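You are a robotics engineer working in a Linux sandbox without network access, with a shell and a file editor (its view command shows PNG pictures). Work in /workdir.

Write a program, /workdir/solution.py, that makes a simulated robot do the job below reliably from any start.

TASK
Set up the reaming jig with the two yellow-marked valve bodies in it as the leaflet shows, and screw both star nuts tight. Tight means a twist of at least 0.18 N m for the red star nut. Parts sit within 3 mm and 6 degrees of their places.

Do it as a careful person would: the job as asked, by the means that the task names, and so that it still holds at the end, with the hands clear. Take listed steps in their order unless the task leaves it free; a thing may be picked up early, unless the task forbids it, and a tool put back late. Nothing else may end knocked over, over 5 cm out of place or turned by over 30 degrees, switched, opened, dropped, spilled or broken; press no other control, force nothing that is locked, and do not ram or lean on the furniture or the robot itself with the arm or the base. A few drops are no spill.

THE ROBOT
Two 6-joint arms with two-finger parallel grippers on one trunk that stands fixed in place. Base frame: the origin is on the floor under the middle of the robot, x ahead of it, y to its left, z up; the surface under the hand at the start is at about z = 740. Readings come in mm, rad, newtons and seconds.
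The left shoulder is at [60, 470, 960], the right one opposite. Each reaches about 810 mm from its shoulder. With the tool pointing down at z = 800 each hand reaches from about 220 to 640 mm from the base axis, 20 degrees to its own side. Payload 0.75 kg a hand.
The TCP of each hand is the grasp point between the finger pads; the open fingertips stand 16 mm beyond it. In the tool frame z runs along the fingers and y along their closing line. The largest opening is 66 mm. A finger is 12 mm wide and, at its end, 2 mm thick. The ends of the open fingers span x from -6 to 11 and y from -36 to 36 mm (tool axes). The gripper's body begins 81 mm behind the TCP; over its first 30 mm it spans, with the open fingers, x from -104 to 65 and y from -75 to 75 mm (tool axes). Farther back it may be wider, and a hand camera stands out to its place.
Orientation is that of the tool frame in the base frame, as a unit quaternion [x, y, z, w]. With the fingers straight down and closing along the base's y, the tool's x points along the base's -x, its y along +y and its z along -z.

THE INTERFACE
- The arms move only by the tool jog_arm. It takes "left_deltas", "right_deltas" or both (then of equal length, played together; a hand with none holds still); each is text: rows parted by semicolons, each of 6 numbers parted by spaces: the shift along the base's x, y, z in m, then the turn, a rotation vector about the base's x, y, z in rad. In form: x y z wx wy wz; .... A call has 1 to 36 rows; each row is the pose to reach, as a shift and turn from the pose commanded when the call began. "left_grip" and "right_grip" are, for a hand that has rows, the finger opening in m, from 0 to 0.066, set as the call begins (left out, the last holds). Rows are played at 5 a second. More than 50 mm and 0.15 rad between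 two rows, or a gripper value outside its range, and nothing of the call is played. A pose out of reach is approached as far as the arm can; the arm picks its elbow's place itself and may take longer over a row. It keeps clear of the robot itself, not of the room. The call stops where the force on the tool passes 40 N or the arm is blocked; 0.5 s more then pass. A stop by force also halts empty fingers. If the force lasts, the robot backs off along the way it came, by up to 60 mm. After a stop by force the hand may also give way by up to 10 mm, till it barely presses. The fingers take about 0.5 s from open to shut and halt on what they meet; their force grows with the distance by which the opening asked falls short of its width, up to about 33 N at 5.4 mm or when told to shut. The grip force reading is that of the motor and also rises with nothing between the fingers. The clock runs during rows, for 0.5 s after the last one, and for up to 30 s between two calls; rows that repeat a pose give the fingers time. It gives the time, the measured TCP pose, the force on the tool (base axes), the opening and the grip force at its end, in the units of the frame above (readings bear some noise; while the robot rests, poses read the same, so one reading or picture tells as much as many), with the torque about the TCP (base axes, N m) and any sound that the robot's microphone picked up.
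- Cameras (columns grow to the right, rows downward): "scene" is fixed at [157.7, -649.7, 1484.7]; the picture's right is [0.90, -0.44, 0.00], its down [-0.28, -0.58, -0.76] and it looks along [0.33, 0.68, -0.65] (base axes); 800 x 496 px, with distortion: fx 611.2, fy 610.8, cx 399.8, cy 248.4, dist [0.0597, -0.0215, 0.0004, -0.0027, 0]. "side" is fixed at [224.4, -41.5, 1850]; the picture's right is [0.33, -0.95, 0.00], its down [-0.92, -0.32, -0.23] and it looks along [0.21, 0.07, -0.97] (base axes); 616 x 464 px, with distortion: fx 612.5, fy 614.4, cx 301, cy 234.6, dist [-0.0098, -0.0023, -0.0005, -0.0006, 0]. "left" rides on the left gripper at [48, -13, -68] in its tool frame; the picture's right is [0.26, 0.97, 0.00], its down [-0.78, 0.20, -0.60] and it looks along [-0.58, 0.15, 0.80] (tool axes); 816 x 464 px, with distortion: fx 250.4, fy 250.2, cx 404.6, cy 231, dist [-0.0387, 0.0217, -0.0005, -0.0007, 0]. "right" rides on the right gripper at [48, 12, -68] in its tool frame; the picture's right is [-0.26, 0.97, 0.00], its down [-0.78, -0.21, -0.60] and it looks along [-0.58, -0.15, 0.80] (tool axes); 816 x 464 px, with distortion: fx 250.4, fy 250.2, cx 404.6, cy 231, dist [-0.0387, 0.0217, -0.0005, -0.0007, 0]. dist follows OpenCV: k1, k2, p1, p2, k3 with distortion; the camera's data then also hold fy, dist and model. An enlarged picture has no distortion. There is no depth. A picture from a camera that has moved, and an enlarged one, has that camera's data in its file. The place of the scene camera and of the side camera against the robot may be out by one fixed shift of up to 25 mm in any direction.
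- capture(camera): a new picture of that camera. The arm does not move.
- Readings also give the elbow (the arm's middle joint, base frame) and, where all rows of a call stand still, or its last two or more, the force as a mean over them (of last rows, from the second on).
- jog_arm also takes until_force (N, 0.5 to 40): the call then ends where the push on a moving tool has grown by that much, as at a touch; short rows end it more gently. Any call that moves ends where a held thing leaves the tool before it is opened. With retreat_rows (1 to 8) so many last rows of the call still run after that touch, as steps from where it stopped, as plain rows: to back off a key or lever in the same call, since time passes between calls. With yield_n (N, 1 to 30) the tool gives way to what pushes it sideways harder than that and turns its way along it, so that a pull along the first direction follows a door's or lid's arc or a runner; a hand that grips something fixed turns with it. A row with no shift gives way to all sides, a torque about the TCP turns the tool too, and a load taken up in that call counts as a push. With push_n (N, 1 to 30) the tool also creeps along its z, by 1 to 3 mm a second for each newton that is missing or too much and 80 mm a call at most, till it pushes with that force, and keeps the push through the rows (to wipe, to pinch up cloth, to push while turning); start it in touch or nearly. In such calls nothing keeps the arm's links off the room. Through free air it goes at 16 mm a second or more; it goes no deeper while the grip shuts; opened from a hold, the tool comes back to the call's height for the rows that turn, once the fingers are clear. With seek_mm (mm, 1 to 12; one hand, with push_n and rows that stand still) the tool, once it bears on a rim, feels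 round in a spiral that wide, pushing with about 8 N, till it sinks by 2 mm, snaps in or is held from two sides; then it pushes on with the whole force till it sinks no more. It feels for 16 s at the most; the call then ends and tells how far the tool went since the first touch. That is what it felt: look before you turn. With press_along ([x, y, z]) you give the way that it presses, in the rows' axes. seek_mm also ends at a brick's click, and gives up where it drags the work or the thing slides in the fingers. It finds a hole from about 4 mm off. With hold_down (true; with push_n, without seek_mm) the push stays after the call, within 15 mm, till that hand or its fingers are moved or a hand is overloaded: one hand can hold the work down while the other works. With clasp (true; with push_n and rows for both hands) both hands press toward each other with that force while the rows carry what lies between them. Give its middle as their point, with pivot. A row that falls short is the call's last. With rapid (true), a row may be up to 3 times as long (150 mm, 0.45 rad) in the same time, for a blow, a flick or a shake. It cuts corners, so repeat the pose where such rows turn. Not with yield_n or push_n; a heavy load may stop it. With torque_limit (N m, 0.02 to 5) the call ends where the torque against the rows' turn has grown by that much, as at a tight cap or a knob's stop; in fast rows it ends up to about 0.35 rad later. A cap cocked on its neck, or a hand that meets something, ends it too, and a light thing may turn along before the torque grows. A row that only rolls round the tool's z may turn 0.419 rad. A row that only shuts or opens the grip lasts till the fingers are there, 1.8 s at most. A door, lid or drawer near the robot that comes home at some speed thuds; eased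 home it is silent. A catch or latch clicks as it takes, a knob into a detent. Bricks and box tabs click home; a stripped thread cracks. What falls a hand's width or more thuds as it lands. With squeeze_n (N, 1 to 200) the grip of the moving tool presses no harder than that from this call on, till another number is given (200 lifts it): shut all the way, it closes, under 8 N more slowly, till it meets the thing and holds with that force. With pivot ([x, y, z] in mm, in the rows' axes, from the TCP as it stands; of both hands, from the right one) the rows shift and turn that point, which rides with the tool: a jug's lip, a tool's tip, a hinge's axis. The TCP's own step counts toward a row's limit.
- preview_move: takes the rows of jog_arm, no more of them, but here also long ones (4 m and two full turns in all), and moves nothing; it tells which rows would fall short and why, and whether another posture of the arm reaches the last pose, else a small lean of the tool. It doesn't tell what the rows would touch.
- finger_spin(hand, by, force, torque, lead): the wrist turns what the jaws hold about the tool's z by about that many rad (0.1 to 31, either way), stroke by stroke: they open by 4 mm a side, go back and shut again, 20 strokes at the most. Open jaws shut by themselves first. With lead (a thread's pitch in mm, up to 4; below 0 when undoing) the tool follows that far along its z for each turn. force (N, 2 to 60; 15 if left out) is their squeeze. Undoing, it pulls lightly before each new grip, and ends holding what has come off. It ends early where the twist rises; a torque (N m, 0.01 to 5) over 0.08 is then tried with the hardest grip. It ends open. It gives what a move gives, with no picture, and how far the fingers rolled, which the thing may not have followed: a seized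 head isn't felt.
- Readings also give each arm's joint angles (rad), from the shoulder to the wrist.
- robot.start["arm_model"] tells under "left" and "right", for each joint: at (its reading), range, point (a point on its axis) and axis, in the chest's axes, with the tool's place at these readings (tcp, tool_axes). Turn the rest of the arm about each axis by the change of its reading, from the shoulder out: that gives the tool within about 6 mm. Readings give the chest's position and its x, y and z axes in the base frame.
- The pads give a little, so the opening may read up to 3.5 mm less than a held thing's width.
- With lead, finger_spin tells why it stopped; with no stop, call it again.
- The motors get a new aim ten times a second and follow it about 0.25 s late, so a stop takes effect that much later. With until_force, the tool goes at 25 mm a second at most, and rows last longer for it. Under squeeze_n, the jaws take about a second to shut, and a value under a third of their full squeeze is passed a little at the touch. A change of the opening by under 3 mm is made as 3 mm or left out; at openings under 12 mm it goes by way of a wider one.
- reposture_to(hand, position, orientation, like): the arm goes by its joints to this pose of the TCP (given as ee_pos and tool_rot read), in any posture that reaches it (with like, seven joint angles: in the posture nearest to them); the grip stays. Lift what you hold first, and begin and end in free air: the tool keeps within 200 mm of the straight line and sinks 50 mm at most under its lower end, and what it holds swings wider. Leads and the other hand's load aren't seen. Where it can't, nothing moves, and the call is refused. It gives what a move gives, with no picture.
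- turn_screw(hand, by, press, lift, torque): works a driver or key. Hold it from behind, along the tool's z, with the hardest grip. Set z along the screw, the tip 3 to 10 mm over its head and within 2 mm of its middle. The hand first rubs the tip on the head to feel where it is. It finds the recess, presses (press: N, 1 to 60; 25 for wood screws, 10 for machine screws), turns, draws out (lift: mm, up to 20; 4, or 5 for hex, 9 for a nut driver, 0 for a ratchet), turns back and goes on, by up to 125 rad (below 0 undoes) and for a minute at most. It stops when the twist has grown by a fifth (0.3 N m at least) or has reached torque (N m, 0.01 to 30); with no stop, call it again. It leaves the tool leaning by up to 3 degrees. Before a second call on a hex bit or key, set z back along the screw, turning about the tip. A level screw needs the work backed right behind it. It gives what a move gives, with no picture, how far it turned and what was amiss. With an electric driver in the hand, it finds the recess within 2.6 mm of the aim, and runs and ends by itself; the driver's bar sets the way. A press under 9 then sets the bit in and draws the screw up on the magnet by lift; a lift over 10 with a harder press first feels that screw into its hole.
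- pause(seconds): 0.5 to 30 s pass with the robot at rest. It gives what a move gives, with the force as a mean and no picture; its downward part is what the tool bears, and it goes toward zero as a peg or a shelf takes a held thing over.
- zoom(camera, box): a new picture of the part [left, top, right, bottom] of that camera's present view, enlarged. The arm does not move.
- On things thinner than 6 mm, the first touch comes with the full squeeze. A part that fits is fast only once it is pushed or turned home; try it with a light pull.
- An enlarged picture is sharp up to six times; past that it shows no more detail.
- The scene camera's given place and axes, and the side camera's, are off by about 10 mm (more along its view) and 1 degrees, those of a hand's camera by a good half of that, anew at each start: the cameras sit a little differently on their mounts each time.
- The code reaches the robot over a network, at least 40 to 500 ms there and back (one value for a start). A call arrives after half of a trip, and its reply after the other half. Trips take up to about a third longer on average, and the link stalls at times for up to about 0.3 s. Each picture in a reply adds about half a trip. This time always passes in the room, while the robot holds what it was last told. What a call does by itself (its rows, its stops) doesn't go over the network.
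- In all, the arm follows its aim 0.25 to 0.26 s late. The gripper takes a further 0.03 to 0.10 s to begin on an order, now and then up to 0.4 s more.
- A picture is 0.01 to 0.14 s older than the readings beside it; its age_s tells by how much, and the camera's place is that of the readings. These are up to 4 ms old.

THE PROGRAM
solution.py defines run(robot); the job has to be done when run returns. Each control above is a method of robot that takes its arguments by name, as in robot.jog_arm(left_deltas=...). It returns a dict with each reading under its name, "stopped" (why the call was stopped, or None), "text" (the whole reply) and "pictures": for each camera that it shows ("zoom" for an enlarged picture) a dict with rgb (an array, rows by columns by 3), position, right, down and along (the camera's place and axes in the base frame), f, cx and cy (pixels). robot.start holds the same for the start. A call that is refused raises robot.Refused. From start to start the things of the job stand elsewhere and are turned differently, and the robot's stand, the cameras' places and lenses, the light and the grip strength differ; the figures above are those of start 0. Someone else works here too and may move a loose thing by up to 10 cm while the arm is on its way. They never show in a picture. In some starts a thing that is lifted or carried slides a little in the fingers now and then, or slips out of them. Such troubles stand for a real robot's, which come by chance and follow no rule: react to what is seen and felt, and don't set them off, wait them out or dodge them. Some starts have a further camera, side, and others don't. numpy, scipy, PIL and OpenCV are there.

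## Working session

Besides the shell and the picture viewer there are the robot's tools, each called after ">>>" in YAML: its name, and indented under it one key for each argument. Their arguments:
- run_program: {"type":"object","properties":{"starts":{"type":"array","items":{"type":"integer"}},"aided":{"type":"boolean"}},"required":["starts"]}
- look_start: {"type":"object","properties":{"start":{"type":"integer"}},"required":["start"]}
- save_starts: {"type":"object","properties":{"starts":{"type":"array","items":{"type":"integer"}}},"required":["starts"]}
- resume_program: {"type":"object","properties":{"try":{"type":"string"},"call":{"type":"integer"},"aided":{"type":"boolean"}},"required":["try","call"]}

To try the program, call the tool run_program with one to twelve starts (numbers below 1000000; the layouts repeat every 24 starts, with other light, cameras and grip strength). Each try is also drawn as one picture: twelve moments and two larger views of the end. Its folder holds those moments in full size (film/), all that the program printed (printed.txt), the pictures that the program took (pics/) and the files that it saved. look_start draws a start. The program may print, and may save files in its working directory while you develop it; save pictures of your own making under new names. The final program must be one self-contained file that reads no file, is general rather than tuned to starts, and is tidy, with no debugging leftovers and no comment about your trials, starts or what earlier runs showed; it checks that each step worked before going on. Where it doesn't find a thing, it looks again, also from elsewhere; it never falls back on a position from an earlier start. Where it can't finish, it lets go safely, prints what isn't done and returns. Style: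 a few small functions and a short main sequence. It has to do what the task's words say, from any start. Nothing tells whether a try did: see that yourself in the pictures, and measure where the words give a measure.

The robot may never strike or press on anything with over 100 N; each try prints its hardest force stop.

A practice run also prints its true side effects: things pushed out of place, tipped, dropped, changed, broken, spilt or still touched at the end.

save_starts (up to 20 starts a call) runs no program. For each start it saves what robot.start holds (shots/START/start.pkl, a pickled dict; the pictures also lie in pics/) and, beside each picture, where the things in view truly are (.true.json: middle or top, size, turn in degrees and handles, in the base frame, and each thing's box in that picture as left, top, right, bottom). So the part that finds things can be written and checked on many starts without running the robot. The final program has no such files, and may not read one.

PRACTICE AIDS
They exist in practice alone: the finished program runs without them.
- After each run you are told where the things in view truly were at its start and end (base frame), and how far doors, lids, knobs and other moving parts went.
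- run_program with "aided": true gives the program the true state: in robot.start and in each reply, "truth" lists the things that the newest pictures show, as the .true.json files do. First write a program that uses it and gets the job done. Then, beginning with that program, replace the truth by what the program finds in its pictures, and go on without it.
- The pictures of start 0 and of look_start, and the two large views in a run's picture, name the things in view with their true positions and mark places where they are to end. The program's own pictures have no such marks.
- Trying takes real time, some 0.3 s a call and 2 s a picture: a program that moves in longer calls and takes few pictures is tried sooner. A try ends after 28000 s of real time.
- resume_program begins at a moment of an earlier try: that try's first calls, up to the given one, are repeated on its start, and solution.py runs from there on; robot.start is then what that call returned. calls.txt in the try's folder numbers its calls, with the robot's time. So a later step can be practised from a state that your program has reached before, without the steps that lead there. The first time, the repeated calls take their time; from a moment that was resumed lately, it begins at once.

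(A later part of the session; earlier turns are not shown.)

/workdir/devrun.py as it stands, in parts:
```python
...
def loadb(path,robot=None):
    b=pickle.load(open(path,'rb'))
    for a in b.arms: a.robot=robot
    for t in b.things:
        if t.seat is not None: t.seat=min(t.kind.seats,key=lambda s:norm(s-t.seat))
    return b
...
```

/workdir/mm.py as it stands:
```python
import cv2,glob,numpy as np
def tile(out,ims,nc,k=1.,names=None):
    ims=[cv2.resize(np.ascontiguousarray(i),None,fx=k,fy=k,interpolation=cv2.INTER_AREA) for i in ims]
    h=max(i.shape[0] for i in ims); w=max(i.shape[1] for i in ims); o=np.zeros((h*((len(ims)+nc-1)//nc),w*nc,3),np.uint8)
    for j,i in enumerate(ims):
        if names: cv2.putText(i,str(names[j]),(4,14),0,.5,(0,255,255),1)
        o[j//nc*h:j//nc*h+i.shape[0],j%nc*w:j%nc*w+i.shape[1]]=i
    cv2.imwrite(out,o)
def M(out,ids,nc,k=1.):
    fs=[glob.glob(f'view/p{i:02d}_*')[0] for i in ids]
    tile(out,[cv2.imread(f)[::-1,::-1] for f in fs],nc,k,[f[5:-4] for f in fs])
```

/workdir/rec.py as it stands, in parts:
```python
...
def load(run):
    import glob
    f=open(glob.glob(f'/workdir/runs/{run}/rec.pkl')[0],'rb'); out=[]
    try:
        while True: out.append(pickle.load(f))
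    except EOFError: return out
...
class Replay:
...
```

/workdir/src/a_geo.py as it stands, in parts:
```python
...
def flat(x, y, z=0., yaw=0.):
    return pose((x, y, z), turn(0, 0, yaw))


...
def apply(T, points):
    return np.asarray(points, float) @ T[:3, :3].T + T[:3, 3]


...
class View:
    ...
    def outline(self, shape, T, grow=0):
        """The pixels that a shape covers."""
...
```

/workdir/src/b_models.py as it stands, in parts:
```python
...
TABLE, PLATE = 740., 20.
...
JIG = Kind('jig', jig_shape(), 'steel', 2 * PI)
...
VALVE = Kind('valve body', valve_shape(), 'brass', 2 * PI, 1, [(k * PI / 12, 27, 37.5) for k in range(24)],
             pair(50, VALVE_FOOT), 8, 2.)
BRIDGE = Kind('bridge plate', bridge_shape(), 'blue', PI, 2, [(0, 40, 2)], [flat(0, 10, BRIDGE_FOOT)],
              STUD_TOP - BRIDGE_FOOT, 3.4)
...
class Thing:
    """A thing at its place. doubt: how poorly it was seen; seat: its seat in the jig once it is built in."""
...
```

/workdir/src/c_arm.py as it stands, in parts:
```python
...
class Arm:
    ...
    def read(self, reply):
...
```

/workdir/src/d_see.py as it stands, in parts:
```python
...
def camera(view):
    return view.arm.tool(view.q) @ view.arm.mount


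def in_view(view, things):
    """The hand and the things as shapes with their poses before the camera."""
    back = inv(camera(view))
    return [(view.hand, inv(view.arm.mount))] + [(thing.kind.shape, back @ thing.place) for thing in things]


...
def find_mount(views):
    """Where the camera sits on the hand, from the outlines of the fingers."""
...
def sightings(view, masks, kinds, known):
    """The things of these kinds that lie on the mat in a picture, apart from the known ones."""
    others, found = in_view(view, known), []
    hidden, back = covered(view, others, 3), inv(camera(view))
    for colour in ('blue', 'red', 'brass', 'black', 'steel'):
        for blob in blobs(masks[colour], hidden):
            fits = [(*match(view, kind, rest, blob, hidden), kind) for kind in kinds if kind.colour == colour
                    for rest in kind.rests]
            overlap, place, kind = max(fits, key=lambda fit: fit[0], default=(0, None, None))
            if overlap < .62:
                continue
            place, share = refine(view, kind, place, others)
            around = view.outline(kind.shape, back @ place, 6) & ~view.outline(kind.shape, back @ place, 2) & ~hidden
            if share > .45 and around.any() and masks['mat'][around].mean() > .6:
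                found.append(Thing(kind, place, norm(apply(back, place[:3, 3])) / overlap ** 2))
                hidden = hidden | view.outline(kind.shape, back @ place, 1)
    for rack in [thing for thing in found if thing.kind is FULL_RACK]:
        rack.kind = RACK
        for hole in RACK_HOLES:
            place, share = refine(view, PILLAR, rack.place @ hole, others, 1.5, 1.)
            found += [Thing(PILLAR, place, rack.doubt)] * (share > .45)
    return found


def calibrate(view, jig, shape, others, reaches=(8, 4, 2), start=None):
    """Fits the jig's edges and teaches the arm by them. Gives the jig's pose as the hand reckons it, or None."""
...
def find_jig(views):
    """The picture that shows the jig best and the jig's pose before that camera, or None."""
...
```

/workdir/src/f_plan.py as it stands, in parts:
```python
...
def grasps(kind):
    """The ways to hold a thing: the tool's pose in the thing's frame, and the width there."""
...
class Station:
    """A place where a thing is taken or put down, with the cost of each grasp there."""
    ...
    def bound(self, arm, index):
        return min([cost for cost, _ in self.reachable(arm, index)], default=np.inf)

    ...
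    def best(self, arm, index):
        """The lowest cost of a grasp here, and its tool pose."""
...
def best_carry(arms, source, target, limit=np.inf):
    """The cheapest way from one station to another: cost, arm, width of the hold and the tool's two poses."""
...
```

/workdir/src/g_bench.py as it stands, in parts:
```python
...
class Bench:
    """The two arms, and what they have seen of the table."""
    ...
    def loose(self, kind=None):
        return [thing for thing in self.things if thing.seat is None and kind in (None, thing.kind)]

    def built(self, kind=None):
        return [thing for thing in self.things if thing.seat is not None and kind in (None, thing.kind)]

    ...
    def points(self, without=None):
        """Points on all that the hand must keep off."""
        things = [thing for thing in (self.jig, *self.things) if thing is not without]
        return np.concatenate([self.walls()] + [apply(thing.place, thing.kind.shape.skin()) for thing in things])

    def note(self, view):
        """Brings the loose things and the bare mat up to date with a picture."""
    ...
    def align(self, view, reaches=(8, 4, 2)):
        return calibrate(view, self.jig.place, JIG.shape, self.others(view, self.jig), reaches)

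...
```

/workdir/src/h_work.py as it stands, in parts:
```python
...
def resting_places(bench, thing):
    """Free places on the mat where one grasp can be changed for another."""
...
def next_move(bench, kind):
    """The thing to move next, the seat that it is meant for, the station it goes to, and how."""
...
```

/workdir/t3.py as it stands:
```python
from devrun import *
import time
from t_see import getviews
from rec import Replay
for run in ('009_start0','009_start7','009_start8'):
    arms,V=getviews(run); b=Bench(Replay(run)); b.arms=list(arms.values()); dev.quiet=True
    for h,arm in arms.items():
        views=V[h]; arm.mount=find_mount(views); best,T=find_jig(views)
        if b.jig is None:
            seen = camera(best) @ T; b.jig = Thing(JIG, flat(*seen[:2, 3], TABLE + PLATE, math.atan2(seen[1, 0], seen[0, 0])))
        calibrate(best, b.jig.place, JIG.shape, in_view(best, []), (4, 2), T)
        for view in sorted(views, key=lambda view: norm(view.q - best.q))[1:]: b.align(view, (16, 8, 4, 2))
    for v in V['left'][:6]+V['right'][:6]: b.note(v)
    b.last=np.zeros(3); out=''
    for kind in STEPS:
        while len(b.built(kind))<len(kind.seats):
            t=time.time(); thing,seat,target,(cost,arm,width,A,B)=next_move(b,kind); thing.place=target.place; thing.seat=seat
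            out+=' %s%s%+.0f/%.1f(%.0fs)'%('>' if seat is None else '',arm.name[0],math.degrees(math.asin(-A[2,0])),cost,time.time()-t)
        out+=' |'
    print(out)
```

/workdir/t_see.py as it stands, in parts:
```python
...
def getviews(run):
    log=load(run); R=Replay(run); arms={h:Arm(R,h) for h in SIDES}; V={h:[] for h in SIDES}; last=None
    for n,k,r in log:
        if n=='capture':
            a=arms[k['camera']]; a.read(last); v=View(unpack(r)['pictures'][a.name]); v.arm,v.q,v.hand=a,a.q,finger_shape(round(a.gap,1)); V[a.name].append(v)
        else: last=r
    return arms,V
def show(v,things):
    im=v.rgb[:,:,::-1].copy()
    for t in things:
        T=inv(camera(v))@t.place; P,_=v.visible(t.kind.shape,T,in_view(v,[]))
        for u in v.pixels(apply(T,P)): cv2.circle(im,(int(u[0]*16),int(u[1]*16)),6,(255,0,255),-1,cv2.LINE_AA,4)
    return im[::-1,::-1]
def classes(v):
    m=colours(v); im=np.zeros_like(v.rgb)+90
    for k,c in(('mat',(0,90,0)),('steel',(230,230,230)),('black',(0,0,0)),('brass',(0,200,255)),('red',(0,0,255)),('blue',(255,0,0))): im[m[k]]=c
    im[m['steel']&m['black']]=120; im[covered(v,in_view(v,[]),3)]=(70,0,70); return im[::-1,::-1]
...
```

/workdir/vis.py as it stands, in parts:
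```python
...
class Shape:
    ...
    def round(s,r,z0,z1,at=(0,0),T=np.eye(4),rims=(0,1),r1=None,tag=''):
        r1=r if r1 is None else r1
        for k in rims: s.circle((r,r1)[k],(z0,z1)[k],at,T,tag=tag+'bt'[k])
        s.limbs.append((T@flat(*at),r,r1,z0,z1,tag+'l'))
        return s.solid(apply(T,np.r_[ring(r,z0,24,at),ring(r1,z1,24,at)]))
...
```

```bash
cd /workdir; cat > t6.py <<'E'
from devrun import *
import time
from t_see import getviews
from rec import Replay
def benchof(run,n=6):
    arms,V=getviews(run); b=Bench(Replay(run)); b.arms=list(arms.values()); dev.quiet=True
    for h,arm in arms.items():
        views=V[h]; arm.mount=find_mount(views); best,T=find_jig(views)
        if b.jig is None:
            seen = camera(best) @ T; b.jig = Thing(JIG, flat(*seen[:2, 3], TABLE + PLATE, math.atan2(seen[1, 0], seen[0, 0])))
        calibrate(best, b.jig.place, JIG.shape, in_view(best, []), (4, 2), T)
        for view in sorted(views, key=lambda view: norm(view.q - best.q))[1:]: b.align(view, (16, 8, 4, 2))
    for v in V['left'][:n]+V['right'][:n]: b.note(v)
    return b,V
if __name__=='__main__':
  for run in ('009_start0','009_start7','009_start8'):
    b,V=benchof(run)
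    print(run,b.jig.place[:2,3],[(t.kind.name[-4:],*t.place[:2,3].round()) for t in b.things if t.kind in (VALVE,BRIDGE)],len(b.things))
E
python t6.py; python - <<'E'
import pickle
L=pickle.load(open('/workdir/layouts.pkl','rb'))
for i in (0,7,8): print(i,{k:(v[:2,3].round() if hasattr(v,'shape') else v) for k,v in L[i].items()})
E
```

```text
009_start0 [471.38  59.71] [('late', np.float64(335.0), np.float64(131.0)), ('body', np.float64(696.0), np.float64(-292.0)), ('body', np.float64(614.0), np.float64(-50.0))] 18
009_start7 [ 514.17 -157.3 ] [('body', np.float64(733.0), np.float64(-280.0)), ('late', np.float64(375.0), np.float64(-163.0)), ('body', np.float64(439.0), np.float64(-507.0))] 18
009_start8 [548.25  77.7 ] [('body', np.float64(646.0), np.float64(27.0)), ('late', np.float64(374.0), np.float64(15.0))] 19
0 {'jig': array([460.,  48.]), 'things': [{'name': 'black vee block', 'centre': [440.0, 266.0, 753.0], 'size': [30.0, 14.0, 26.0], 'yaw': -36.0, 'tilt': 0, 'foot_top_z': [740.0, 766.0], 'box': [611, 128, 630, 134]}, {'name': 'black vee block', 'centre': [339.0, 455.0, 753.0], 'size': [30.0, 14.0, 26.0], 'yaw': -50.0, 'tilt': 0, 'foot_top_z': [740.0, 766.0], 'box': [811, -45, 898, 15]}, {'name': 'black vee block', 'centre': [586.0, 361.0, 753.0], 'size': [30.0, 14.0, 26.0], 'yaw': -173.0, 'tilt': 0, 'foot_top_z': [740.0, 766.0]}, {'name': 'black vee block', 'centre': [396.0, 320.0, 753.0], 'size': [30.0, 14.0, 26.0], 'yaw': -159.0, 'tilt': 0, 'foot_top_z': [740.0, 766.0], 'box': [652, 84, 684, 114]}, {'name': 'black vee block', 'centre': [584.0, 189.0, 753.0], 'size': [30.0, 14.0, 26.0], 'yaw': -132.0, 'tilt': 0, 'foot_top_z': [740.0, 766.0]}, {'name': 'black vee block', 'centre': [559.0, 239.0, 753.0], 'size': [30.0, 14.0, 26.0], 'yaw': -32.0, 'tilt': 0, 'foot_top_z':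 [740.0, 766.0]}, {'name': 'blue bridge plate', 'centre': [321.0, 114.0, 746.0], 'size': [292.0, 40.0, 12.0], 'yaw': 66.0, 'tilt': 0, 'foot_top_z': [740.0, 752.0], 'box': [409, 46, 623, 117]}, {'name': 'yellow-marked valve body', 'centre': [676.0, -318.0, 765.0], 'size': [76.0, 52.0, 51.0], 'yaw': -8.0, 'tilt': 0, 'foot_top_z': [740.0, 791.0], 'box': [320, 287, 347, 318]}, {'name': 'guide pillar', 'centre': [510.0, 345.0, 789.0], 'size': [20.0, 20.0, 91.0], 'yaw': -90.0, 'tilt': 0, 'foot_top_z': [744.0, 835.0]}, {'name': 'knurled guide bush', 'centre': [519.0, -195.0, 751.0], 'size': [30.0, 30.0, 23.0], 'yaw': 137.0, 'tilt': 0, 'foot_top_z': [740.0, 763.0], 'box': [348, 234, 364, 251]}, {'name': 'thick brass washer', 'centre': [404.0, -147.0, 744.0], 'size': [24.0, 24.0, 8.0], 'yaw': 130.0, 'tilt': 0, 'foot_top_z': [740.0, 748.0], 'box': [352, 175, 366, 190]}, {'name': 'yellow-marked valve body', 'centre': [589.0, -61.0, 765.0], 'size': [76.0, 52.0, 51.0], 'yaw': -95.0, 'tilt': 0, 'foot_top_z': [740.0, 791.0], 'box': [412, 241, 450, 276]}, {'name': 'guide pillar', 'centre': [510.0, 295.0, 789.0], 'size': [20.0, 20.0, 91.0], 'yaw': -90.0, 'tilt': 0, 'foot_top_z': [744.0, 835.0]}, {'name': 'knurled guide bush', 'centre': [349.0, -209.0, 751.0], 'size': [30.0, 30.0, 23.0], 'yaw': 164.0, 'tilt': 0, 'foot_top_z': [740.0, 763.0], 'box': [298, 154, 320, 175]}, {'name': 'thick brass washer', 'centre': [326.0, -117.0, 744.0], 'size': [24.0, 24.0, 8.0], 'yaw': 162.0, 'tilt': 0, 'foot_top_z': [740.0, 748.0], 'box': [350, 123, 367, 140]}, {'name': 'red star nut', 'centre': [409.0, -257.0, 750.0], 'size': [34.0, 34.0, 20.0], 'yaw': 25.0, 'tilt': 0, 'foot_top_z': [740.0, 760.0], 'box': [302, 193, 310, 207]}], 'cams': {'scene': array([[ 8.99030304e-01, -2.78786884e-01,  3.37672008e-01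,
         1.66522088e+02],
       [-4.37879264e-01, -5.67964957e-01,  6.96905702e-01,
        -6.55896300e+02],
       [-2.50230096e-03, -7.74398916e-01, -6.32692704e-01,
         1.47964177e+03],
       [ 0.00000000e+00,  0.00000000e+00,  0.00000000e+00,
         1.00000000e+00]]), 'side': array([[ 3.32331091e-01, -9.16445697e-01,  2.22897579e-01,
         2.26498026e+02],
       [-9.43155357e-01, -3.23852732e-01,  7.46818620e-02,
        -4.36856265e+01],
       [ 3.74411882e-03, -2.35046150e-01, -9.71977000e-01,
         1.84147477e+03],
       [ 0.00000000e+00,  0.00000000e+00,  0.00000000e+00,
         1.00000000e+00]])}}
7 {'jig': array([ 510., -150.]), 'things': [{'name': 'black vee block', 'centre': [338.0, 211.0, 753.0], 'size': [30.0, 14.0, 26.0], 'yaw': -23.0, 'tilt': 0, 'foot_top_z': [740.0, 766.0]}, {'name': 'black vee block', 'centre': [624.0, 265.0, 753.0], 'size': [30.0, 14.0, 26.0], 'yaw': -160.0, 'tilt': 0, 'foot_top_z': [740.0, 766.0]}, {'name': 'black vee block', 'centre': [382.0, 127.0, 753.0], 'size': [30.0, 14.0, 26.0], 'yaw': -14.0, 'tilt': 0, 'foot_top_z': [740.0, 766.0], 'box': [677, 16, 729, 51]}, {'name': 'black vee block', 'centre': [620.0, -239.0, 753.0], 'size': [30.0, 14.0, 26.0], 'yaw': 9.0, 'tilt': 0, 'foot_top_z': [740.0, 766.0], 'box': [449, 221, 462, 240]}, {'name': 'black vee block', 'centre': [526.0, 213.0, 753.0], 'size': [30.0, 14.0, 26.0], 'yaw': -65.0, 'tilt': 0, 'foot_top_z': [740.0, 766.0], 'box': [703, 113, 749, 139]}, {'name': 'black vee block', 'centre': [574.0, 60.0, 753.0], 'size': [30.0, 14.0, 26.0], 'yaw': -87.0, 'tilt': 0, 'foot_top_z': [740.0, 766.0]}, {'name': 'blue bridge plate', 'centre': [370.0, -150.0, 746.0], 'size': [292.0, 40.0, 12.0], 'yaw': -89.0, 'tilt': 0, 'foot_top_z': [740.0, 752.0], 'box': [392, 42, 592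, 134]}, {'name': 'yellow-marked valve body', 'centre': [724.0, -294.0, 765.0], 'size': [76.0, 52.0, 51.0], 'yaw': 6.0, 'tilt': 0, 'foot_top_z': [740.0, 791.0], 'box': [428, 253, 453, 282]}, {'name': 'guide pillar', 'centre': [464.0, 105.0, 789.0], 'size': [20.0, 20.0, 91.0], 'yaw': -104.0, 'tilt': 0, 'foot_top_z': [744.0, 835.0], 'box': [652, 99, 716, 124]}, {'name': 'knurled guide bush', 'centre': [700.0, -421.0, 751.0], 'size': [30.0, 30.0, 23.0], 'yaw': -63.0, 'tilt': 0, 'foot_top_z': [740.0, 763.0], 'box': [381, 265, 393, 278]}, {'name': 'thick brass washer', 'centre': [649.0, -329.0, 744.0], 'size': [24.0, 24.0, 8.0], 'yaw': -133.0, 'tilt': 0, 'foot_top_z': [740.0, 748.0], 'box': [413, 241, 424, 251]}, {'name': 'yellow-marked valve body', 'centre': [431.0, -502.0, 765.0], 'size': [76.0, 52.0, 51.0], 'yaw': 58.0, 'tilt': 0, 'foot_top_z': [740.0, 791.0], 'box': [279, 167, 324, 198]}, {'name': 'guide pillar', 'centre': [452.0, 57.0, 789.0], 'size': [20.0, 20.0, 91.0], 'yaw': -104.0, 'tilt': 0, 'foot_top_z': [744.0, 835.0], 'box': [619, 101, 673, 125]}, {'name': 'knurled guide bush', 'centre': [310.0, -155.0, 751.0], 'size': [30.0, 30.0, 23.0], 'yaw': -151.0, 'tilt': 0, 'foot_top_z': [740.0, 763.0], 'box': [468, 33, 492, 59]}, {'name': 'thick brass washer', 'centre': [381.0, -419.0, 744.0], 'size': [24.0, 24.0, 8.0], 'yaw': 75.0, 'tilt': 0, 'foot_top_z': [740.0, 748.0], 'box': [324, 137, 339, 152]}, {'name': 'red star nut', 'centre': [378.0, -338.0, 750.0], 'size': [34.0, 34.0, 20.0], 'yaw': -166.0, 'tilt': 0, 'foot_top_z': [740.0, 760.0], 'box': [362, 120, 383, 143]}], 'cams': {'scene': array([[ 8.98471065e-01, -2.75461439e-01,  3.41863630e-01,
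        -2.85732373e+01],
       [-4.38946700e-01, -5.48200252e-01,  7.11900469e-01,
        -1.09371413e+03],
       [-8.69139996e-03, -7.89681885e-01, -6.13454954e-01,
         1.58538780e+03],
       [ 0.00000000e+00,  0.00000000e+00,  0.00000000e+00,
         1.00000000e+00]]), 'side': array([[-1.64733133e-01,  9.76052051e-01, -1.42075292e-01,
         6.03956318e+02],
       [ 9.86327757e-01,  1.63675507e-01, -1.91803045e-02,
        -9.45547374e+01],
       [ 4.53326999e-03, -1.43292436e-01, -9.89670009e-01,
         1.81937458e+03],
       [ 0.00000000e+00,  0.00000000e+00,  0.00000000e+00,
         1.00000000e+00]])}}
8 {'jig': array([559., 101.]), 'things': [{'name': 'black vee block', 'centre': [459.0, 187.0, 753.0], 'size': [30.0, 14.0, 26.0], 'yaw': -26.0, 'tilt': 0, 'foot_top_z': [740.0, 766.0], 'box': [629, 133, 675, 166]}, {'name': 'black vee block', 'centre': [624.0, 406.0, 753.0], 'size': [30.0, 14.0, 26.0], 'yaw': -20.0, 'tilt': 0, 'foot_top_z': [740.0, 766.0]}, {'name': 'black vee block', 'centre': [461.0, 111.0, 753.0], 'size': [30.0, 14.0, 26.0], 'yaw': 148.0, 'tilt': 0, 'foot_top_z': [740.0, 766.0], 'box': [566, 145, 602, 177]}, {'name': 'black vee block', 'centre': [491.0, 496.0, 753.0], 'size': [30.0, 14.0, 26.0], 'yaw': -75.0, 'tilt': 0, 'foot_top_z': [740.0, 766.0]}, {'name': 'black vee block', 'centre': [651.0, 100.0, 753.0], 'size': [30.0, 14.0, 26.0], 'yaw': -54.0, 'tilt': 0, 'foot_top_z': [740.0, 766.0]}, {'name': 'black vee block', 'centre': [673.0, 339.0, 753.0], 'size': [30.0, 14.0, 26.0], 'yaw': 38.0, 'tilt': 0, 'foot_top_z': [740.0, 766.0]}, {'name': 'blue bridge plate', 'centre': [385.0, 36.0, 746.0], 'size': [292.0, 40.0, 12.0], 'yaw': -93.0, 'tilt': 0, 'foot_top_z': [740.0, 752.0], 'box': [400, 65, 681, 144]}, {'name': 'yellow-marked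 valve body', 'centre': [657.0, 39.0, 765.0], 'size': [76.0, 52.0, 51.0], 'yaw': 4.0, 'tilt': 0, 'foot_top_z': [740.0, 791.0], 'box': [498, 266, 503, 277]}, {'name': 'guide pillar', 'centre': [517.0, 354.0, 789.0], 'size': [20.0, 20.0, 91.0], 'yaw': -120.0, 'tilt': 0, 'foot_top_z': [744.0, 835.0], 'box': [791, 158, 858, 188]}, {'name': 'knurled guide bush', 'centre': [612.0, -267.0, 751.0], 'size': [30.0, 30.0, 23.0], 'yaw': 105.0, 'tilt': 0, 'foot_top_z': [740.0, 763.0], 'box': [338, 262, 355, 279]}, {'name': 'thick brass washer', 'centre': [597.0, -177.0, 744.0], 'size': [24.0, 24.0, 8.0], 'yaw': -129.0, 'tilt': 0, 'foot_top_z': [740.0, 748.0], 'box': [385, 249, 398, 262]}, {'name': 'yellow-marked valve body', 'centre': [755.0, -189.0, 765.0], 'size': [76.0, 52.0, 51.0], 'yaw': 95.0, 'tilt': 0, 'foot_top_z': [740.0, 791.0], 'box': [383, 299, 419, 326]}, {'name': 'guide pillar', 'centre': [491.0, 310.0, 789.0], 'size': [20.0, 20.0, 91.0], 'yaw': -120.0, 'tilt': 0, 'foot_top_z': [744.0, 835.0], 'box': [756, 143, 862, 189]}, {'name': 'knurled guide bush', 'centre': [467.0, -264.0, 751.0], 'size': [30.0, 30.0, 23.0], 'yaw': 31.0, 'tilt': 0, 'foot_top_z': [740.0, 763.0], 'box': [305, 196, 327, 218]}, {'name': 'thick brass washer', 'centre': [493.0, -186.0, 744.0], 'size': [24.0, 24.0, 8.0], 'yaw': 51.0, 'tilt': 0, 'foot_top_z': [740.0, 748.0], 'box': [362, 202, 378, 217]}, {'name': 'red star nut', 'centre': [388.0, -263.0, 750.0], 'size': [34.0, 34.0, 20.0], 'yaw': -106.0, 'tilt': 0, 'foot_top_z': [740.0, 760.0], 'box': [279, 144, 307, 171]}], 'cams': {'scene': array([[-9.99905103e-01,  1.12865038e-02, -7.89937424e-03,
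         4.93613018e+02],
       [ 1.32211135e-02,  6.25046652e-01, -7.80475423e-01,
         8.92550563e+02],
       [-3.87136144e-03, -7.80505796e-01, -6.25136557e-01,
         1.41570409e+03],
       [ 0.00000000e+00,  0.00000000e+00,  0.00000000e+00,
         1.00000000e+00]]), 'side': array([[ 5.24118237e-01, -7.91233465e-01,  3.15039168e-01,
         9.23802443e+01],
       [-8.51596077e-01, -4.82925706e-01,  2.03879583e-01,
        -1.66543334e+02],
       [-9.17583580e-03, -3.75143127e-01, -9.26921484e-01,
         2.08525519e+03],
       [ 0.00000000e+00,  0.00000000e+00,  0.00000000e+00,
         1.00000000e+00]])}}
```

```bash
cd /workdir; rm -f view/a.png; cat > t7.py <<'E'
from t6 import *
from t_see import show,classes
from mm import tile
b,V=benchof('009_start8')
print([(t.kind.name[-4:],*map(int,t.place[:2,3])) for t in b.things])
tile('view/a.png',[i for k in (2,3,4) for i in (show(V['right'][k],b.things),classes(V['right'][k]))],2)
E
python t7.py
```

```text
[('lock', 661, 315), ('lock', 613, 382), ('lock', 481, 473), ('rack', 494, 308), ('llar', 480, 287), ('llar', 506, 330), (' nut', 515, -119), ('lock', 449, 90), ('lock', 447, 163), ('body', 645, 26), ('lock', 640, 76), ('sher', 582, -198), ('bush', 596, -288), ('late', 373, 14), ('sher', 479, -208), (' nut', 374, -285), ('sher', 737, -236), ('bush', 452, -284), ('sher', 690, 41)]
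```

View /workdir/view/a.png

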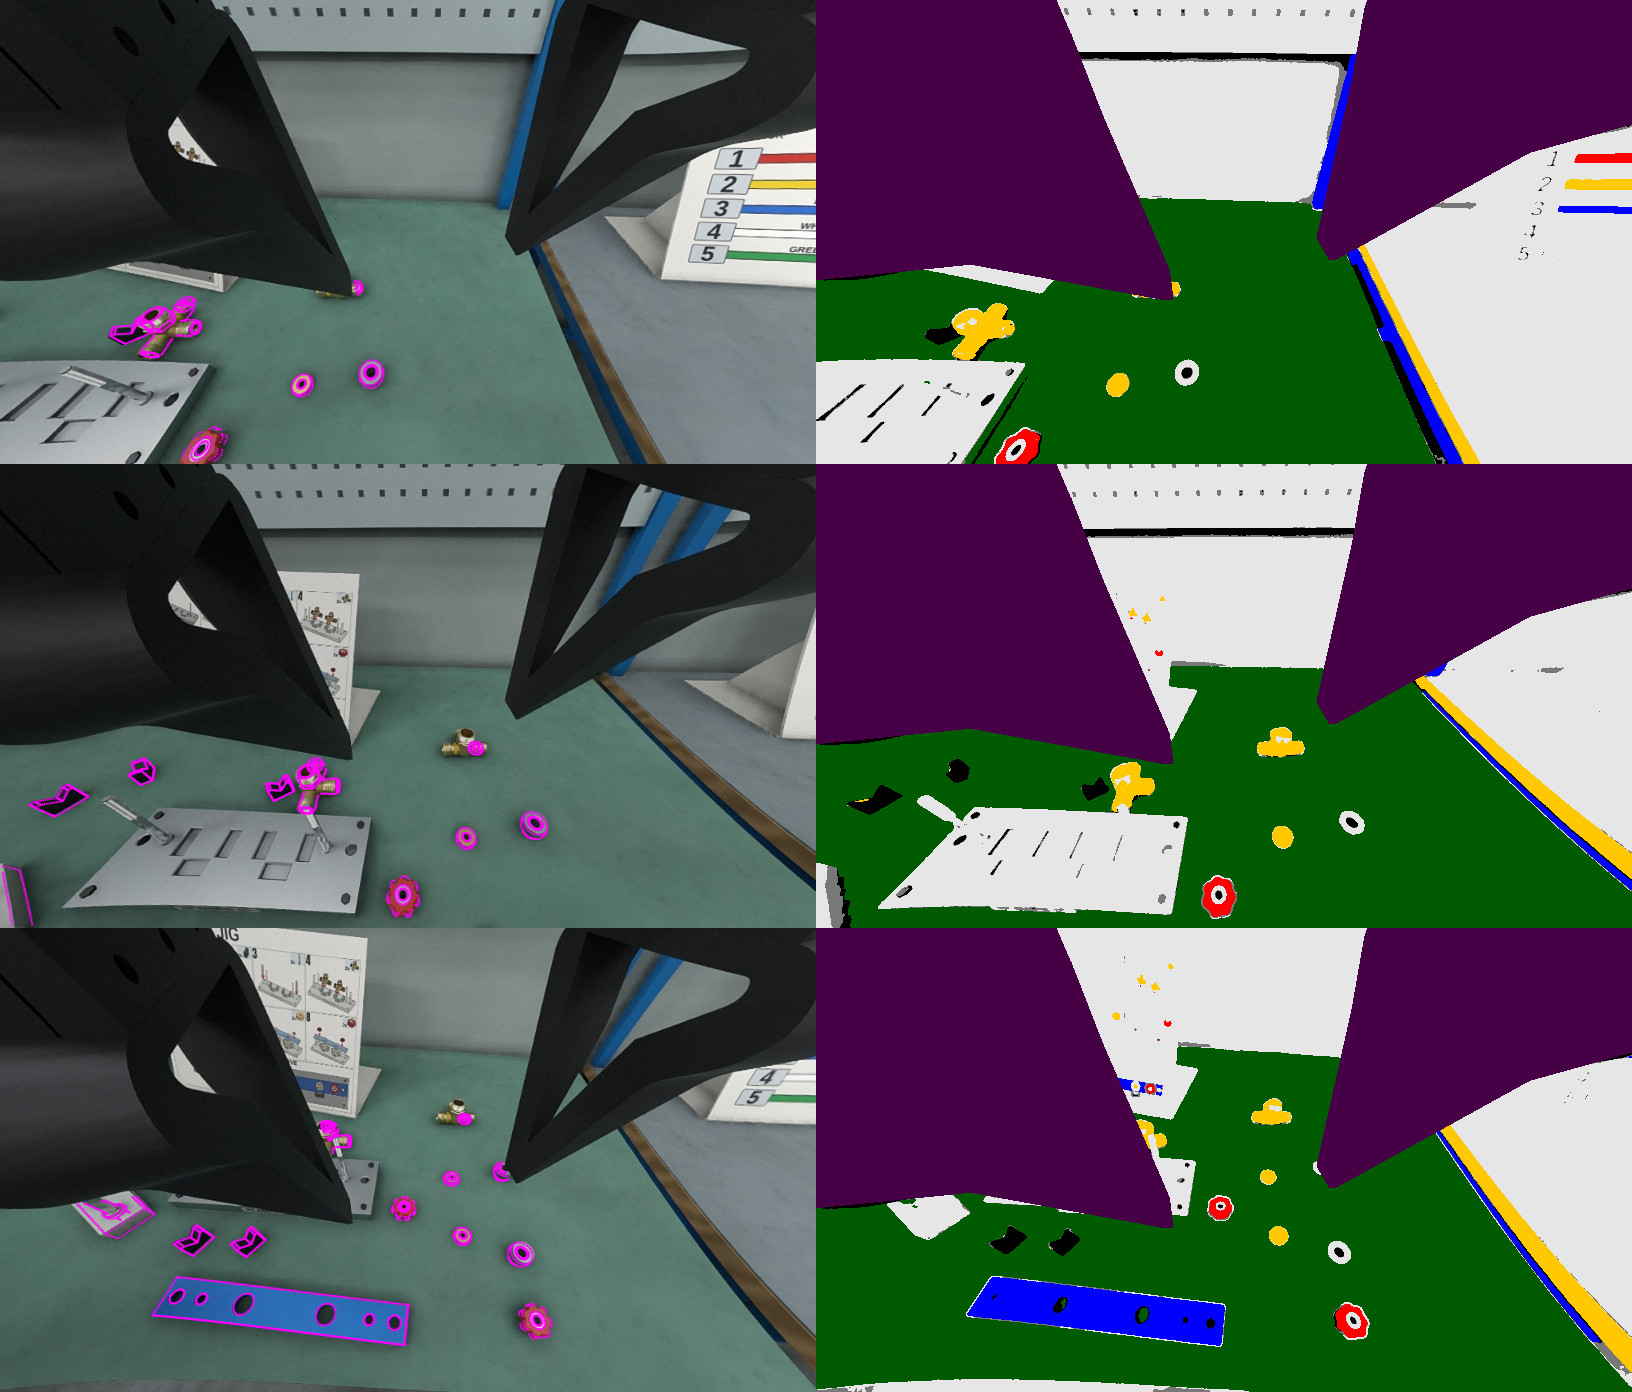

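```bash
cd /workdir; python - <<'E'
import re
p='src/d_see.py'; s=open(p).read()
s=s.replace("""            around = view.outline(kind.shape, back @ place, 6) & ~view.outline(kind.shape, back @ place, 2) & ~hidden
            if share > .45 and around.any() and masks['mat'][around].mean() > .6:
                found.append(Thing(kind, place, norm(apply(back, place[:3, 3])) / overlap ** 2))
""","""            around = view.outline(kind.shape, back @ place, 6) & ~view.outline(kind.shape, back @ place, 2)
            free = np.count_nonzero(around & ~hidden) / (np.count_nonzero(around) + 1)
            if share > .45 and free > (.85 if kind is WASHER else .3) and masks['mat'][around & ~hidden].mean() > .6:
                found.append(Thing(kind, place, norm(apply(back, place[:3, 3])) / overlap ** 2 / free))
""")
open(p,'w').write(s)
E
python t7.py; time python t3.py
```

```text
[('lock', 661, 315), ('lock', 613, 382), ('lock', 481, 473), ('rack', 494, 308), ('llar', 480, 287), ('llar', 506, 330), (' nut', 515, -119), ('lock', 449, 90), ('lock', 447, 163), ('body', 730, -213), ('body', 645, 26), ('lock', 640, 76), ('sher', 582, -198), ('bush', 596, -288), ('late', 373, 14), ('sher', 479, -208), (' nut', 374, -285), ('bush', 452, -284)]
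 l-23/2.3(1s) l+16/1.6(1s) l+16/0.9(0s) l+16/1.2(0s) l-8/0.5(0s) l-8/3.8(0s) | l-45/3.2(4s) l+8/0.1(1s) | r+37/3.9(6s) r-37/3.3(0s) | l+16/0.5(0s) | >r+8/0.1(1s) l+16/0.6(1s) >r+0/0.0(1s) l+16/0.3(1s) | l+23/1.5(1s) r+8/0.2(1s) | l-30/2.7(1s) r+8/0.4(1s) |
 >l-8/1.1(2s) r+23/1.2(1s) >l-0/0.0(1s) r+16/1.2(1s) >l-37/4.1(1s) r+16/1.4(1s) >l+8/0.1(1s) r+8/1.2(1s) >r+16/8.3(1s) r+16/1.2(0s) >l-0/0.0(1s) r+8/1.0(0s) | l-30/1.8(2s) r+23/1.4(1s) | r-8/0.6(1s) r-37/2.7(1s) | r+8/0.4(0s) | r+8/0.3(1s) r+23/1.4(0s) | r-23/0.9(1s) r+16/0.7(1s) | r+23/1.2(1s) r-8/0.1(1s) |Traceback (most recent call last):
  File "/workdir/t3.py", line 17, in <module>
    t=time.time(); thing,seat,target,(cost,arm,width,A,B)=next_move(b,kind); thing.place=target.place; thing.seat=seat
                                                          ~~~~~~~~~^^^^^^^^
  File "/workdir/src/h_work.py", line 223, in next_move
    raise Trouble(f'no way to bring a {kind.name} to its seat')
a_geo.Trouble: no way to bring a valve body to its seat

real	1m40.801s
user	1m40.601s
sys	0m0.440s
```

```bash
cd /workdir; cat > t7.py <<'E'
from t6 import *
import os
if not os.path.exists('b8.pkl'):
    b,V=benchof('009_start8')
    for a in b.arms: a.robot=None
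    pickle.dump(b,open('b8.pkl','wb'))
b=loadb('b8.pkl')
for kind in (VEE,PILLAR):
    for t,s in zip(b.loose(kind),kind.seats): t.place,t.seat=b.jig.place@s,s
for t in b.loose(VALVE):
    S=Station(VALVE,t.place,b.points(t),22,TAKING_PLAY); print(t.place[:3,3].round(),np.degrees(math.atan2(t.place[1,0],t.place[0,0])))
    for arm in b.arms:
        r=[(round(S.best(arm,k)[0],1),round(S.bound(arm,k),1),k//len(LEANS)*15,round(math.degrees(LEANS[k%len(LEANS)]))) for k in range(len(grasps(VALVE))) if S.bound(arm,k)<np.inf]
        print(arm.name,len(r),sorted(r)[:12])
for s in VALVE.seats:
    S=Station(VALVE,b.jig.place@s,b.points(),22,PUTTING_PLAY)
    for arm in b.arms:
        r=[(round(S.best(arm,k)[0],1),k//len(LEANS)*15,round(math.degrees(LEANS[k%len(LEANS)]))) for k in range(len(grasps(VALVE))) if S.best(arm,k)[0]<np.inf]
        print(arm.name,len(r),sorted(r)[:8])
E
python t7.py | sed 's/np.float64//g'
```

```text
[ 730. -214.  738.] 94.81106986779643
left 0 []
right 4 [((7.5), (7.5), 270, 55), ((10.9), (10.9), 270, 67), (inf, (4.3), 90, -55), (inf, (5.1), 120, -67)]
[646.  27. 739.] 3.891981340089291
left 11 [((5.1), (5.0), 315, 45), (inf, (3.5), 150, -45), (inf, (3.5), 165, -55), (inf, (3.7), 120, -55), (inf, (4.2), 120, -67), (inf, (4.3), 135, -45), (inf, (4.9), 330, 45), (inf, (7.0), 345, 55), (inf, (7.2), 300, 55), (inf, (10.5), 345, 67), (inf, (10.6), 300, 67)]
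right 0 []
left 128 [((0.3), 15, 16), ((0.3), 90, 16), ((0.4), 30, 8), ((0.4), 105, 16), ((0.5), 0, 16), ((0.5), 45, 8), ((0.5), 75, 16), ((0.5), 90, 8)]
right 0 []
left 67 [((0.9), 45, 23), ((0.9), 210, -30), ((0.9), 255, -30), ((1.0), 60, 23), ((1.1), 45, 30), ((1.1), 60, 30), ((1.1), 210, -23), ((1.1), 255, -37)]
right 10 [((3.1), 285, -55), ((5.8), 300, -67), ((6.4), 300, -55), ((6.6), 105, 55), ((9.6), 105, 67), ((10.9), 120, 55), ((11.3), 120, 67), ((12.1), 300, -45)]
```

```bash
cd /workdir; cat > t8.py <<'E'
from t6 import *
b=loadb('b8.pkl')
for kind in (VEE,PILLAR):
    for t,s in zip(b.loose(kind),kind.seats): t.place,t.seat=b.jig.place@s,s
t=b.loose(VALVE)[0]
S=Station(VALVE,t.place,b.points(t),22,TAKING_PLAY)
targets=[Station(VALVE,b.jig.place@s,b.points(),22,PUTTING_PLAY) for s in VALVE.seats]
for place in resting_places(b,t)[:16]:
    stop=Station(VALVE,place,b.points(t),28,TAKING_PLAY)
    k=18*len(LEANS)+13
    print(place[:2,3],round(math.degrees(math.atan2(place[1,0],place[0,0]))),round(best_carry(b.arms,S,stop)[0],1),[round(best_carry(b.arms,stop,T)[0],1) for T in targets],stop.bound(b.arms[1],k))
E
python t8.py | sed 's/np.float64//g'
```

```text
[ 370. -200.] 0 14.1 [inf, (5.5)] 6.604270893254929
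[ 370. -200.] 45 12.7 [inf, (5.8)] 5.24733068295252
[ 370. -200.] 90 12.9 [inf, (15.7)] 5.40846517781814
[ 370. -200.] 135 inf [(13.6), (14.2)] inf
[ 370. -200.] 180 12.8 [(4.3), (5.5)] 5.282846230688051
[ 370. -200.] -135 12.7 [(4.3), (4.2)] 5.236765303510651
[ 370. -200.] -90 14.8 [(6.0), (5.3)] 7.355740640160804
[ 370. -200.] -45 inf [(4.2), (6.7)] inf
[ 380. -200.] 0 14.3 [inf, (5.5)] 6.843352235774675
[ 380. -200.] 45 12.7 [inf, (5.9)] 5.241660221906124
[ 380. -200.] 90 12.9 [inf, inf] 5.378756609639121
[ 380. -200.] 135 inf [inf, (14.5)] inf
[ 380. -200.] 180 12.7 [(4.4), (5.5)] 5.273163023333386
[ 380. -200.] -135 12.7 [(4.5), (4.5)] 5.248102141332517
[ 380. -200.] -90 inf [(6.0), (5.3)] inf
[ 380. -200.] -45 inf [(4.5), (6.4)] inf
```

```bash
cd /workdir; cat > t8.py <<'E'
from t6 import *
b=loadb('b8.pkl')
for kind in (VEE,PILLAR):
    for t,s in zip(b.loose(kind),kind.seats): t.place,t.seat=b.jig.place@s,s
for kind in STEPS[2:]:
    while len(b.built(kind))<len(kind.seats):
        t=time.time(); thing,seat,target,(cost,arm,width,A,B)=next_move(b,kind); log(kind.name,thing.place,target.place,arm.name,cost,time.time()-t); thing.place=target.place; thing.seat=seat
E
python t8.py 2>&1 | tail -20
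```

```text
 direct [inf, inf]
 valve body <730.4 -213.9 738.2 y94.8 t0.1> <370.0 -200.0 740.0 y-135.0 t0.0> right 12.71 6.25
 direct [4.3, 4.2]
 valve body <370.0 -200.0 740.0 y-135.0 t0.0> <558.6 127.6 772.0 y-90.4 t0.0> left 4.27 8.23
 direct [inf]
Traceback (most recent call last):
  File "/workdir/t8.py", line 7, in <module>
    t=time.time(); thing,seat,target,(cost,arm,width,A,B)=next_move(b,kind); log(kind.name,thing.place,target.place,arm.name,cost,time.time()-t); thing.place=target.place; thing.seat=seat
                                                          ~~~~~~~~~^^^^^^^^
  File "/workdir/src/h_work.py", line 223, in next_move
    raise Trouble(f'no way to bring a {kind.name} to its seat')
a_geo.Trouble: no way to bring a valve body to its seat
```

>>> run_program:
  starts: [0,7,3]

```text
start 0: the program ran to its end; ended at 71 s after 42 calls; force stops 0; side effects: rj vee1 is still touched; rj vee1 does not stay where it was left; picture: runs/014_start0/film.png
truly, at the start (base frame, mm): black vee block middle [440.0, 266.0, 753.0], turned -36.0 degrees; black vee block middle [339.0, 455.0, 753.0], turned -50.0 degrees; black vee block middle [586.0, 361.0, 753.0], turned -173.0 degrees; black vee block middle [396.0, 320.0, 753.0], turned -159.0 degrees; black vee block middle [584.0, 189.0, 753.0], turned -132.0 degrees; black vee block middle [559.0, 239.0, 753.0], turned -32.0 degrees; blue bridge plate middle [321.0, 114.0, 746.0], turned 66.0 degrees; yellow-marked valve body middle [676.0, -318.0, 765.0], turned -8.0 degrees; guide pillar middle [510.0, 345.0, 789.0], turned -90.0 degrees; knurled guide bush middle [519.0, -195.0, 751.0], turned 137.0 degrees; thick brass washer middle [404.0, -147.0, 744.0],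 turned 130.0 degrees; yellow-marked valve body middle [589.0, -61.0, 765.0], turned -95.0 degrees; guide pillar middle [510.0, 295.0, 789.0], turned -90.0 degrees; knurled guide bush middle [349.0, -209.0, 751.0], turned 164.0 degrees; thick brass washer middle [326.0, -117.0, 744.0], turned 162.0 degrees; red star nut middle [409.0, -257.0, 750.0], turned 25.0 degrees
truly, at the end (base frame, mm): black vee block middle [440.0, 266.0, 753.0], turned -36.0 degrees; black vee block middle [469.0, -26.0, 787.0], turned 0.0 degrees; black vee block middle [586.0, 361.0, 753.0], turned -173.0 degrees; black vee block middle [396.0, 320.0, 753.0], turned -159.0 degrees; black vee block middle [584.0, 189.0, 753.0], turned -132.0 degrees; black vee block middle [559.0, 239.0, 753.0], turned -32.0 degrees; blue bridge plate middle [321.0, 114.0, 746.0], turned 66.0 degrees; yellow-marked valve body middle [676.0, -318.0, 765.0], turned -8.0 degrees; guide pillar middle [510.0, 345.0, 789.0], turned -90.0 degrees; knurled guide bush middle [519.0, -195.0, 751.0], turned 137.0 degrees; thick brass washer middle [404.0, -147.0, 744.0], turned 130.0 degrees; yellow-marked valve body middle [589.0, -61.0, 765.0], turned -95.0 degrees; guide pillar middle [510.0, 295.0, 789.0], turned -90.0 degrees; knurled guide bush middle [349.0, -209.0, 751.0], turned 164.0 degrees; thick brass washer middle [326.0, -117.0, 744.0], turned 162.0 degrees; red star nut middle [409.0, -257.0, 750.0], turned 25.0 degrees

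start 7: the program ran to its end; ended at 85 s after 45 calls; force stops 0; side effects: rj vee0 is still touched; picture: runs/014_start7/film.png
truly, at the start (base frame, mm): black vee block middle [338.0, 211.0, 753.0], turned -23.0 degrees; black vee block middle [624.0, 265.0, 753.0], turned -160.0 degrees; black vee block middle [382.0, 127.0, 753.0], turned -14.0 degrees; black vee block middle [620.0, -239.0, 753.0], turned 9.0 degrees; black vee block middle [526.0, 213.0, 753.0], turned -65.0 degrees; black vee block middle [574.0, 60.0, 753.0], turned -87.0 degrees; blue bridge plate middle [370.0, -150.0, 746.0], turned -89.0 degrees; yellow-marked valve body middle [724.0, -294.0, 765.0], turned 6.0 degrees; guide pillar middle [464.0, 105.0, 789.0], turned -104.0 degrees; knurled guide bush middle [700.0, -421.0, 751.0], turned -63.0 degrees; thick brass washer middle [649.0, -329.0, 744.0], turned -133.0 degrees; yellow-marked valve body middle [431.0, -502.0, 765.0], turned 58.0 degrees; guide pillar middle [452.0, 57.0, 789.0], turned -104.0 degrees; knurled guide bush middle [310.0, -155.0, 751.0], turned -151.0 degrees; thick brass washer middle [381.0, -419.0, 744.0], turned 75.0 degrees; red star nut middle [378.0, -338.0, 750.0], turned -166.0 degrees
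truly, at the end (base frame, mm): black vee block middle [340.0, 64.0, 766.0], turned -48.0 degrees; black vee block middle [650.0, 341.0, 753.0], turned -160.0 degrees; black vee block middle [382.0, 127.0, 753.0], turned -14.0 degrees; black vee block middle [620.0, -239.0, 753.0], turned 9.0 degrees; black vee block middle [526.0, 213.0, 753.0], turned -65.0 degrees; black vee block middle [574.0, 60.0, 753.0], turned -87.0 degrees; blue bridge plate middle [370.0, -150.0, 746.0], turned -89.0 degrees; yellow-marked valve body middle [724.0, -294.0, 765.0], turned 6.0 degrees; guide pillar middle [464.0, 105.0, 789.0], turned -104.0 degrees; knurled guide bush middle [700.0, -421.0, 751.0], turned -63.0 degrees; thick brass washer middle [649.0, -329.0, 744.0], turned -133.0 degrees; yellow-marked valve body middle [431.0, -502.0, 765.0], turned 58.0 degrees; guide pillar middle [452.0, 57.0, 789.0], turned -104.0 degrees; knurled guide bush middle [310.0, -155.0, 751.0], turned -151.0 degrees; thick brass washer middle [381.0, -419.0, 744.0], turned 75.0 degrees; red star nut middle [378.0, -338.0, 750.0], turned -166.0 degrees

start 3: the program ran to its end; ended at 73 s after 42 calls; force stops 0; side effects: rj vee5 is still touched; rj vee5 does not stay where it was left; picture: runs/014_start3/film.png
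truly, at the start (base frame, mm): black vee block middle [558.0, 127.0, 753.0], turned 141.0 degrees; black vee block middle [480.0, 413.0, 753.0], turned -133.0 degrees; black vee block middle [393.0, 347.0, 753.0], turned 140.0 degrees; black vee block middle [299.0, 192.0, 753.0], turned 51.0 degrees; black vee block middle [320.0, 438.0, 753.0], turned 49.0 degrees; black vee block middle [419.0, 228.0, 753.0], turned 152.0 degrees; blue bridge plate middle [314.0, 11.0, 746.0], turned 113.0 degrees; yellow-marked valve body middle [462.0, -202.0, 765.0], turned 91.0 degrees; guide pillar middle [570.0, 312.0, 789.0], turned -100.0 degrees; knurled guide bush middle [460.0, -331.0, 751.0], turned -101.0 degrees; thick brass washer middle [567.0, 13.0, 744.0], turned -174.0 degrees; yellow-marked valve body middle [697.0, -163.0, 765.0], turned 118.0 degrees; guide pillar middle [561.0, 263.0, 789.0], turned -100.0 degrees; knurled guide bush middle [542.0, -231.0, 751.0], turned -71.0 degrees; thick brass washer middle [342.0, -342.0, 744.0], turned 8.0 degrees; red star nut middle [389.0, -356.0, 750.0], turned 84.0 degrees
truly, at the end (base frame, mm): black vee block middle [558.0, 127.0, 753.0], turned 141.0 degrees; black vee block middle [480.0, 413.0, 753.0], turned -133.0 degrees; black vee block middle [393.0, 347.0, 753.0], turned 140.0 degrees; black vee block middle [299.0, 192.0, 753.0], turned 51.0 degrees; black vee block middle [320.0, 438.0, 753.0], turned 49.0 degrees; black vee block middle [270.0, -70.0, 764.0], turned 134.0 degrees; blue bridge plate middle [314.0, 11.0, 746.0], turned 113.0 degrees; yellow-marked valve body middle [462.0, -202.0, 765.0], turned 91.0 degrees; guide pillar middle [570.0, 312.0, 789.0], turned -100.0 degrees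; knurled guide bush middle [460.0, -331.0, 751.0], turned -101.0 degrees; thick brass washer middle [567.0, 13.0, 744.0], turned -174.0 degrees; yellow-marked valve body middle [697.0, -163.0, 765.0], turned 118.0 degrees; guide pillar middle [561.0, 263.0, 789.0], turned -100.0 degrees; knurled guide bush middle [542.0, -231.0, 751.0], turned -71.0 degrees; thick brass washer middle [342.0, -342.0, 744.0], turned 8.0 degrees; red star nut middle [389.0, -356.0, 750.0], turned 84.0 degrees
```

```bash
cd /workdir; tail -n 8 runs/014_start0/log.txt
```

```text
  42    71 workdir/src/h_work.py", line 128, in put
    if lower(arm, pose(offset) @ seen, entry) < max(entry - 2.8, 3):
       ~~~~~^^^^^^^^^^^^^^^^^^^^^^^^^^^^^^^^^
  File "/workdir/src/h_work.py", line 91, in lower
    if height < 0 or stalls > (1, 2, 4)[(entry > 0) + inside]:
                              ~~~~~~~~~^^^^^^^^^^^^^^^^^^^^^^
TypeError: tuple indices must be integers or slices, not numpy.bool
```

```bash
cd /workdir; python - <<'E'
p='src/h_work.py'; s=open(p).read()
s=s.replace("stalls > (1, 2, 4)[(entry > 0) + inside]","stalls > (1 if not entry else 4 if inside else 2)")
open(p,'w').write(s)
E
sed -n 84,102p src/h_work.py | head -3; python -m pyflakes src/*.py 2>&1 | head -3
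```

```text
    tool, foot = place @ inv(arm.grasp), apply(arm.grasp, (0, 0, arm.held.kind.corners[:, 2].min()))
    stalls = 0
    trace = []  #dev
python3.13: No module named pyflakes
```

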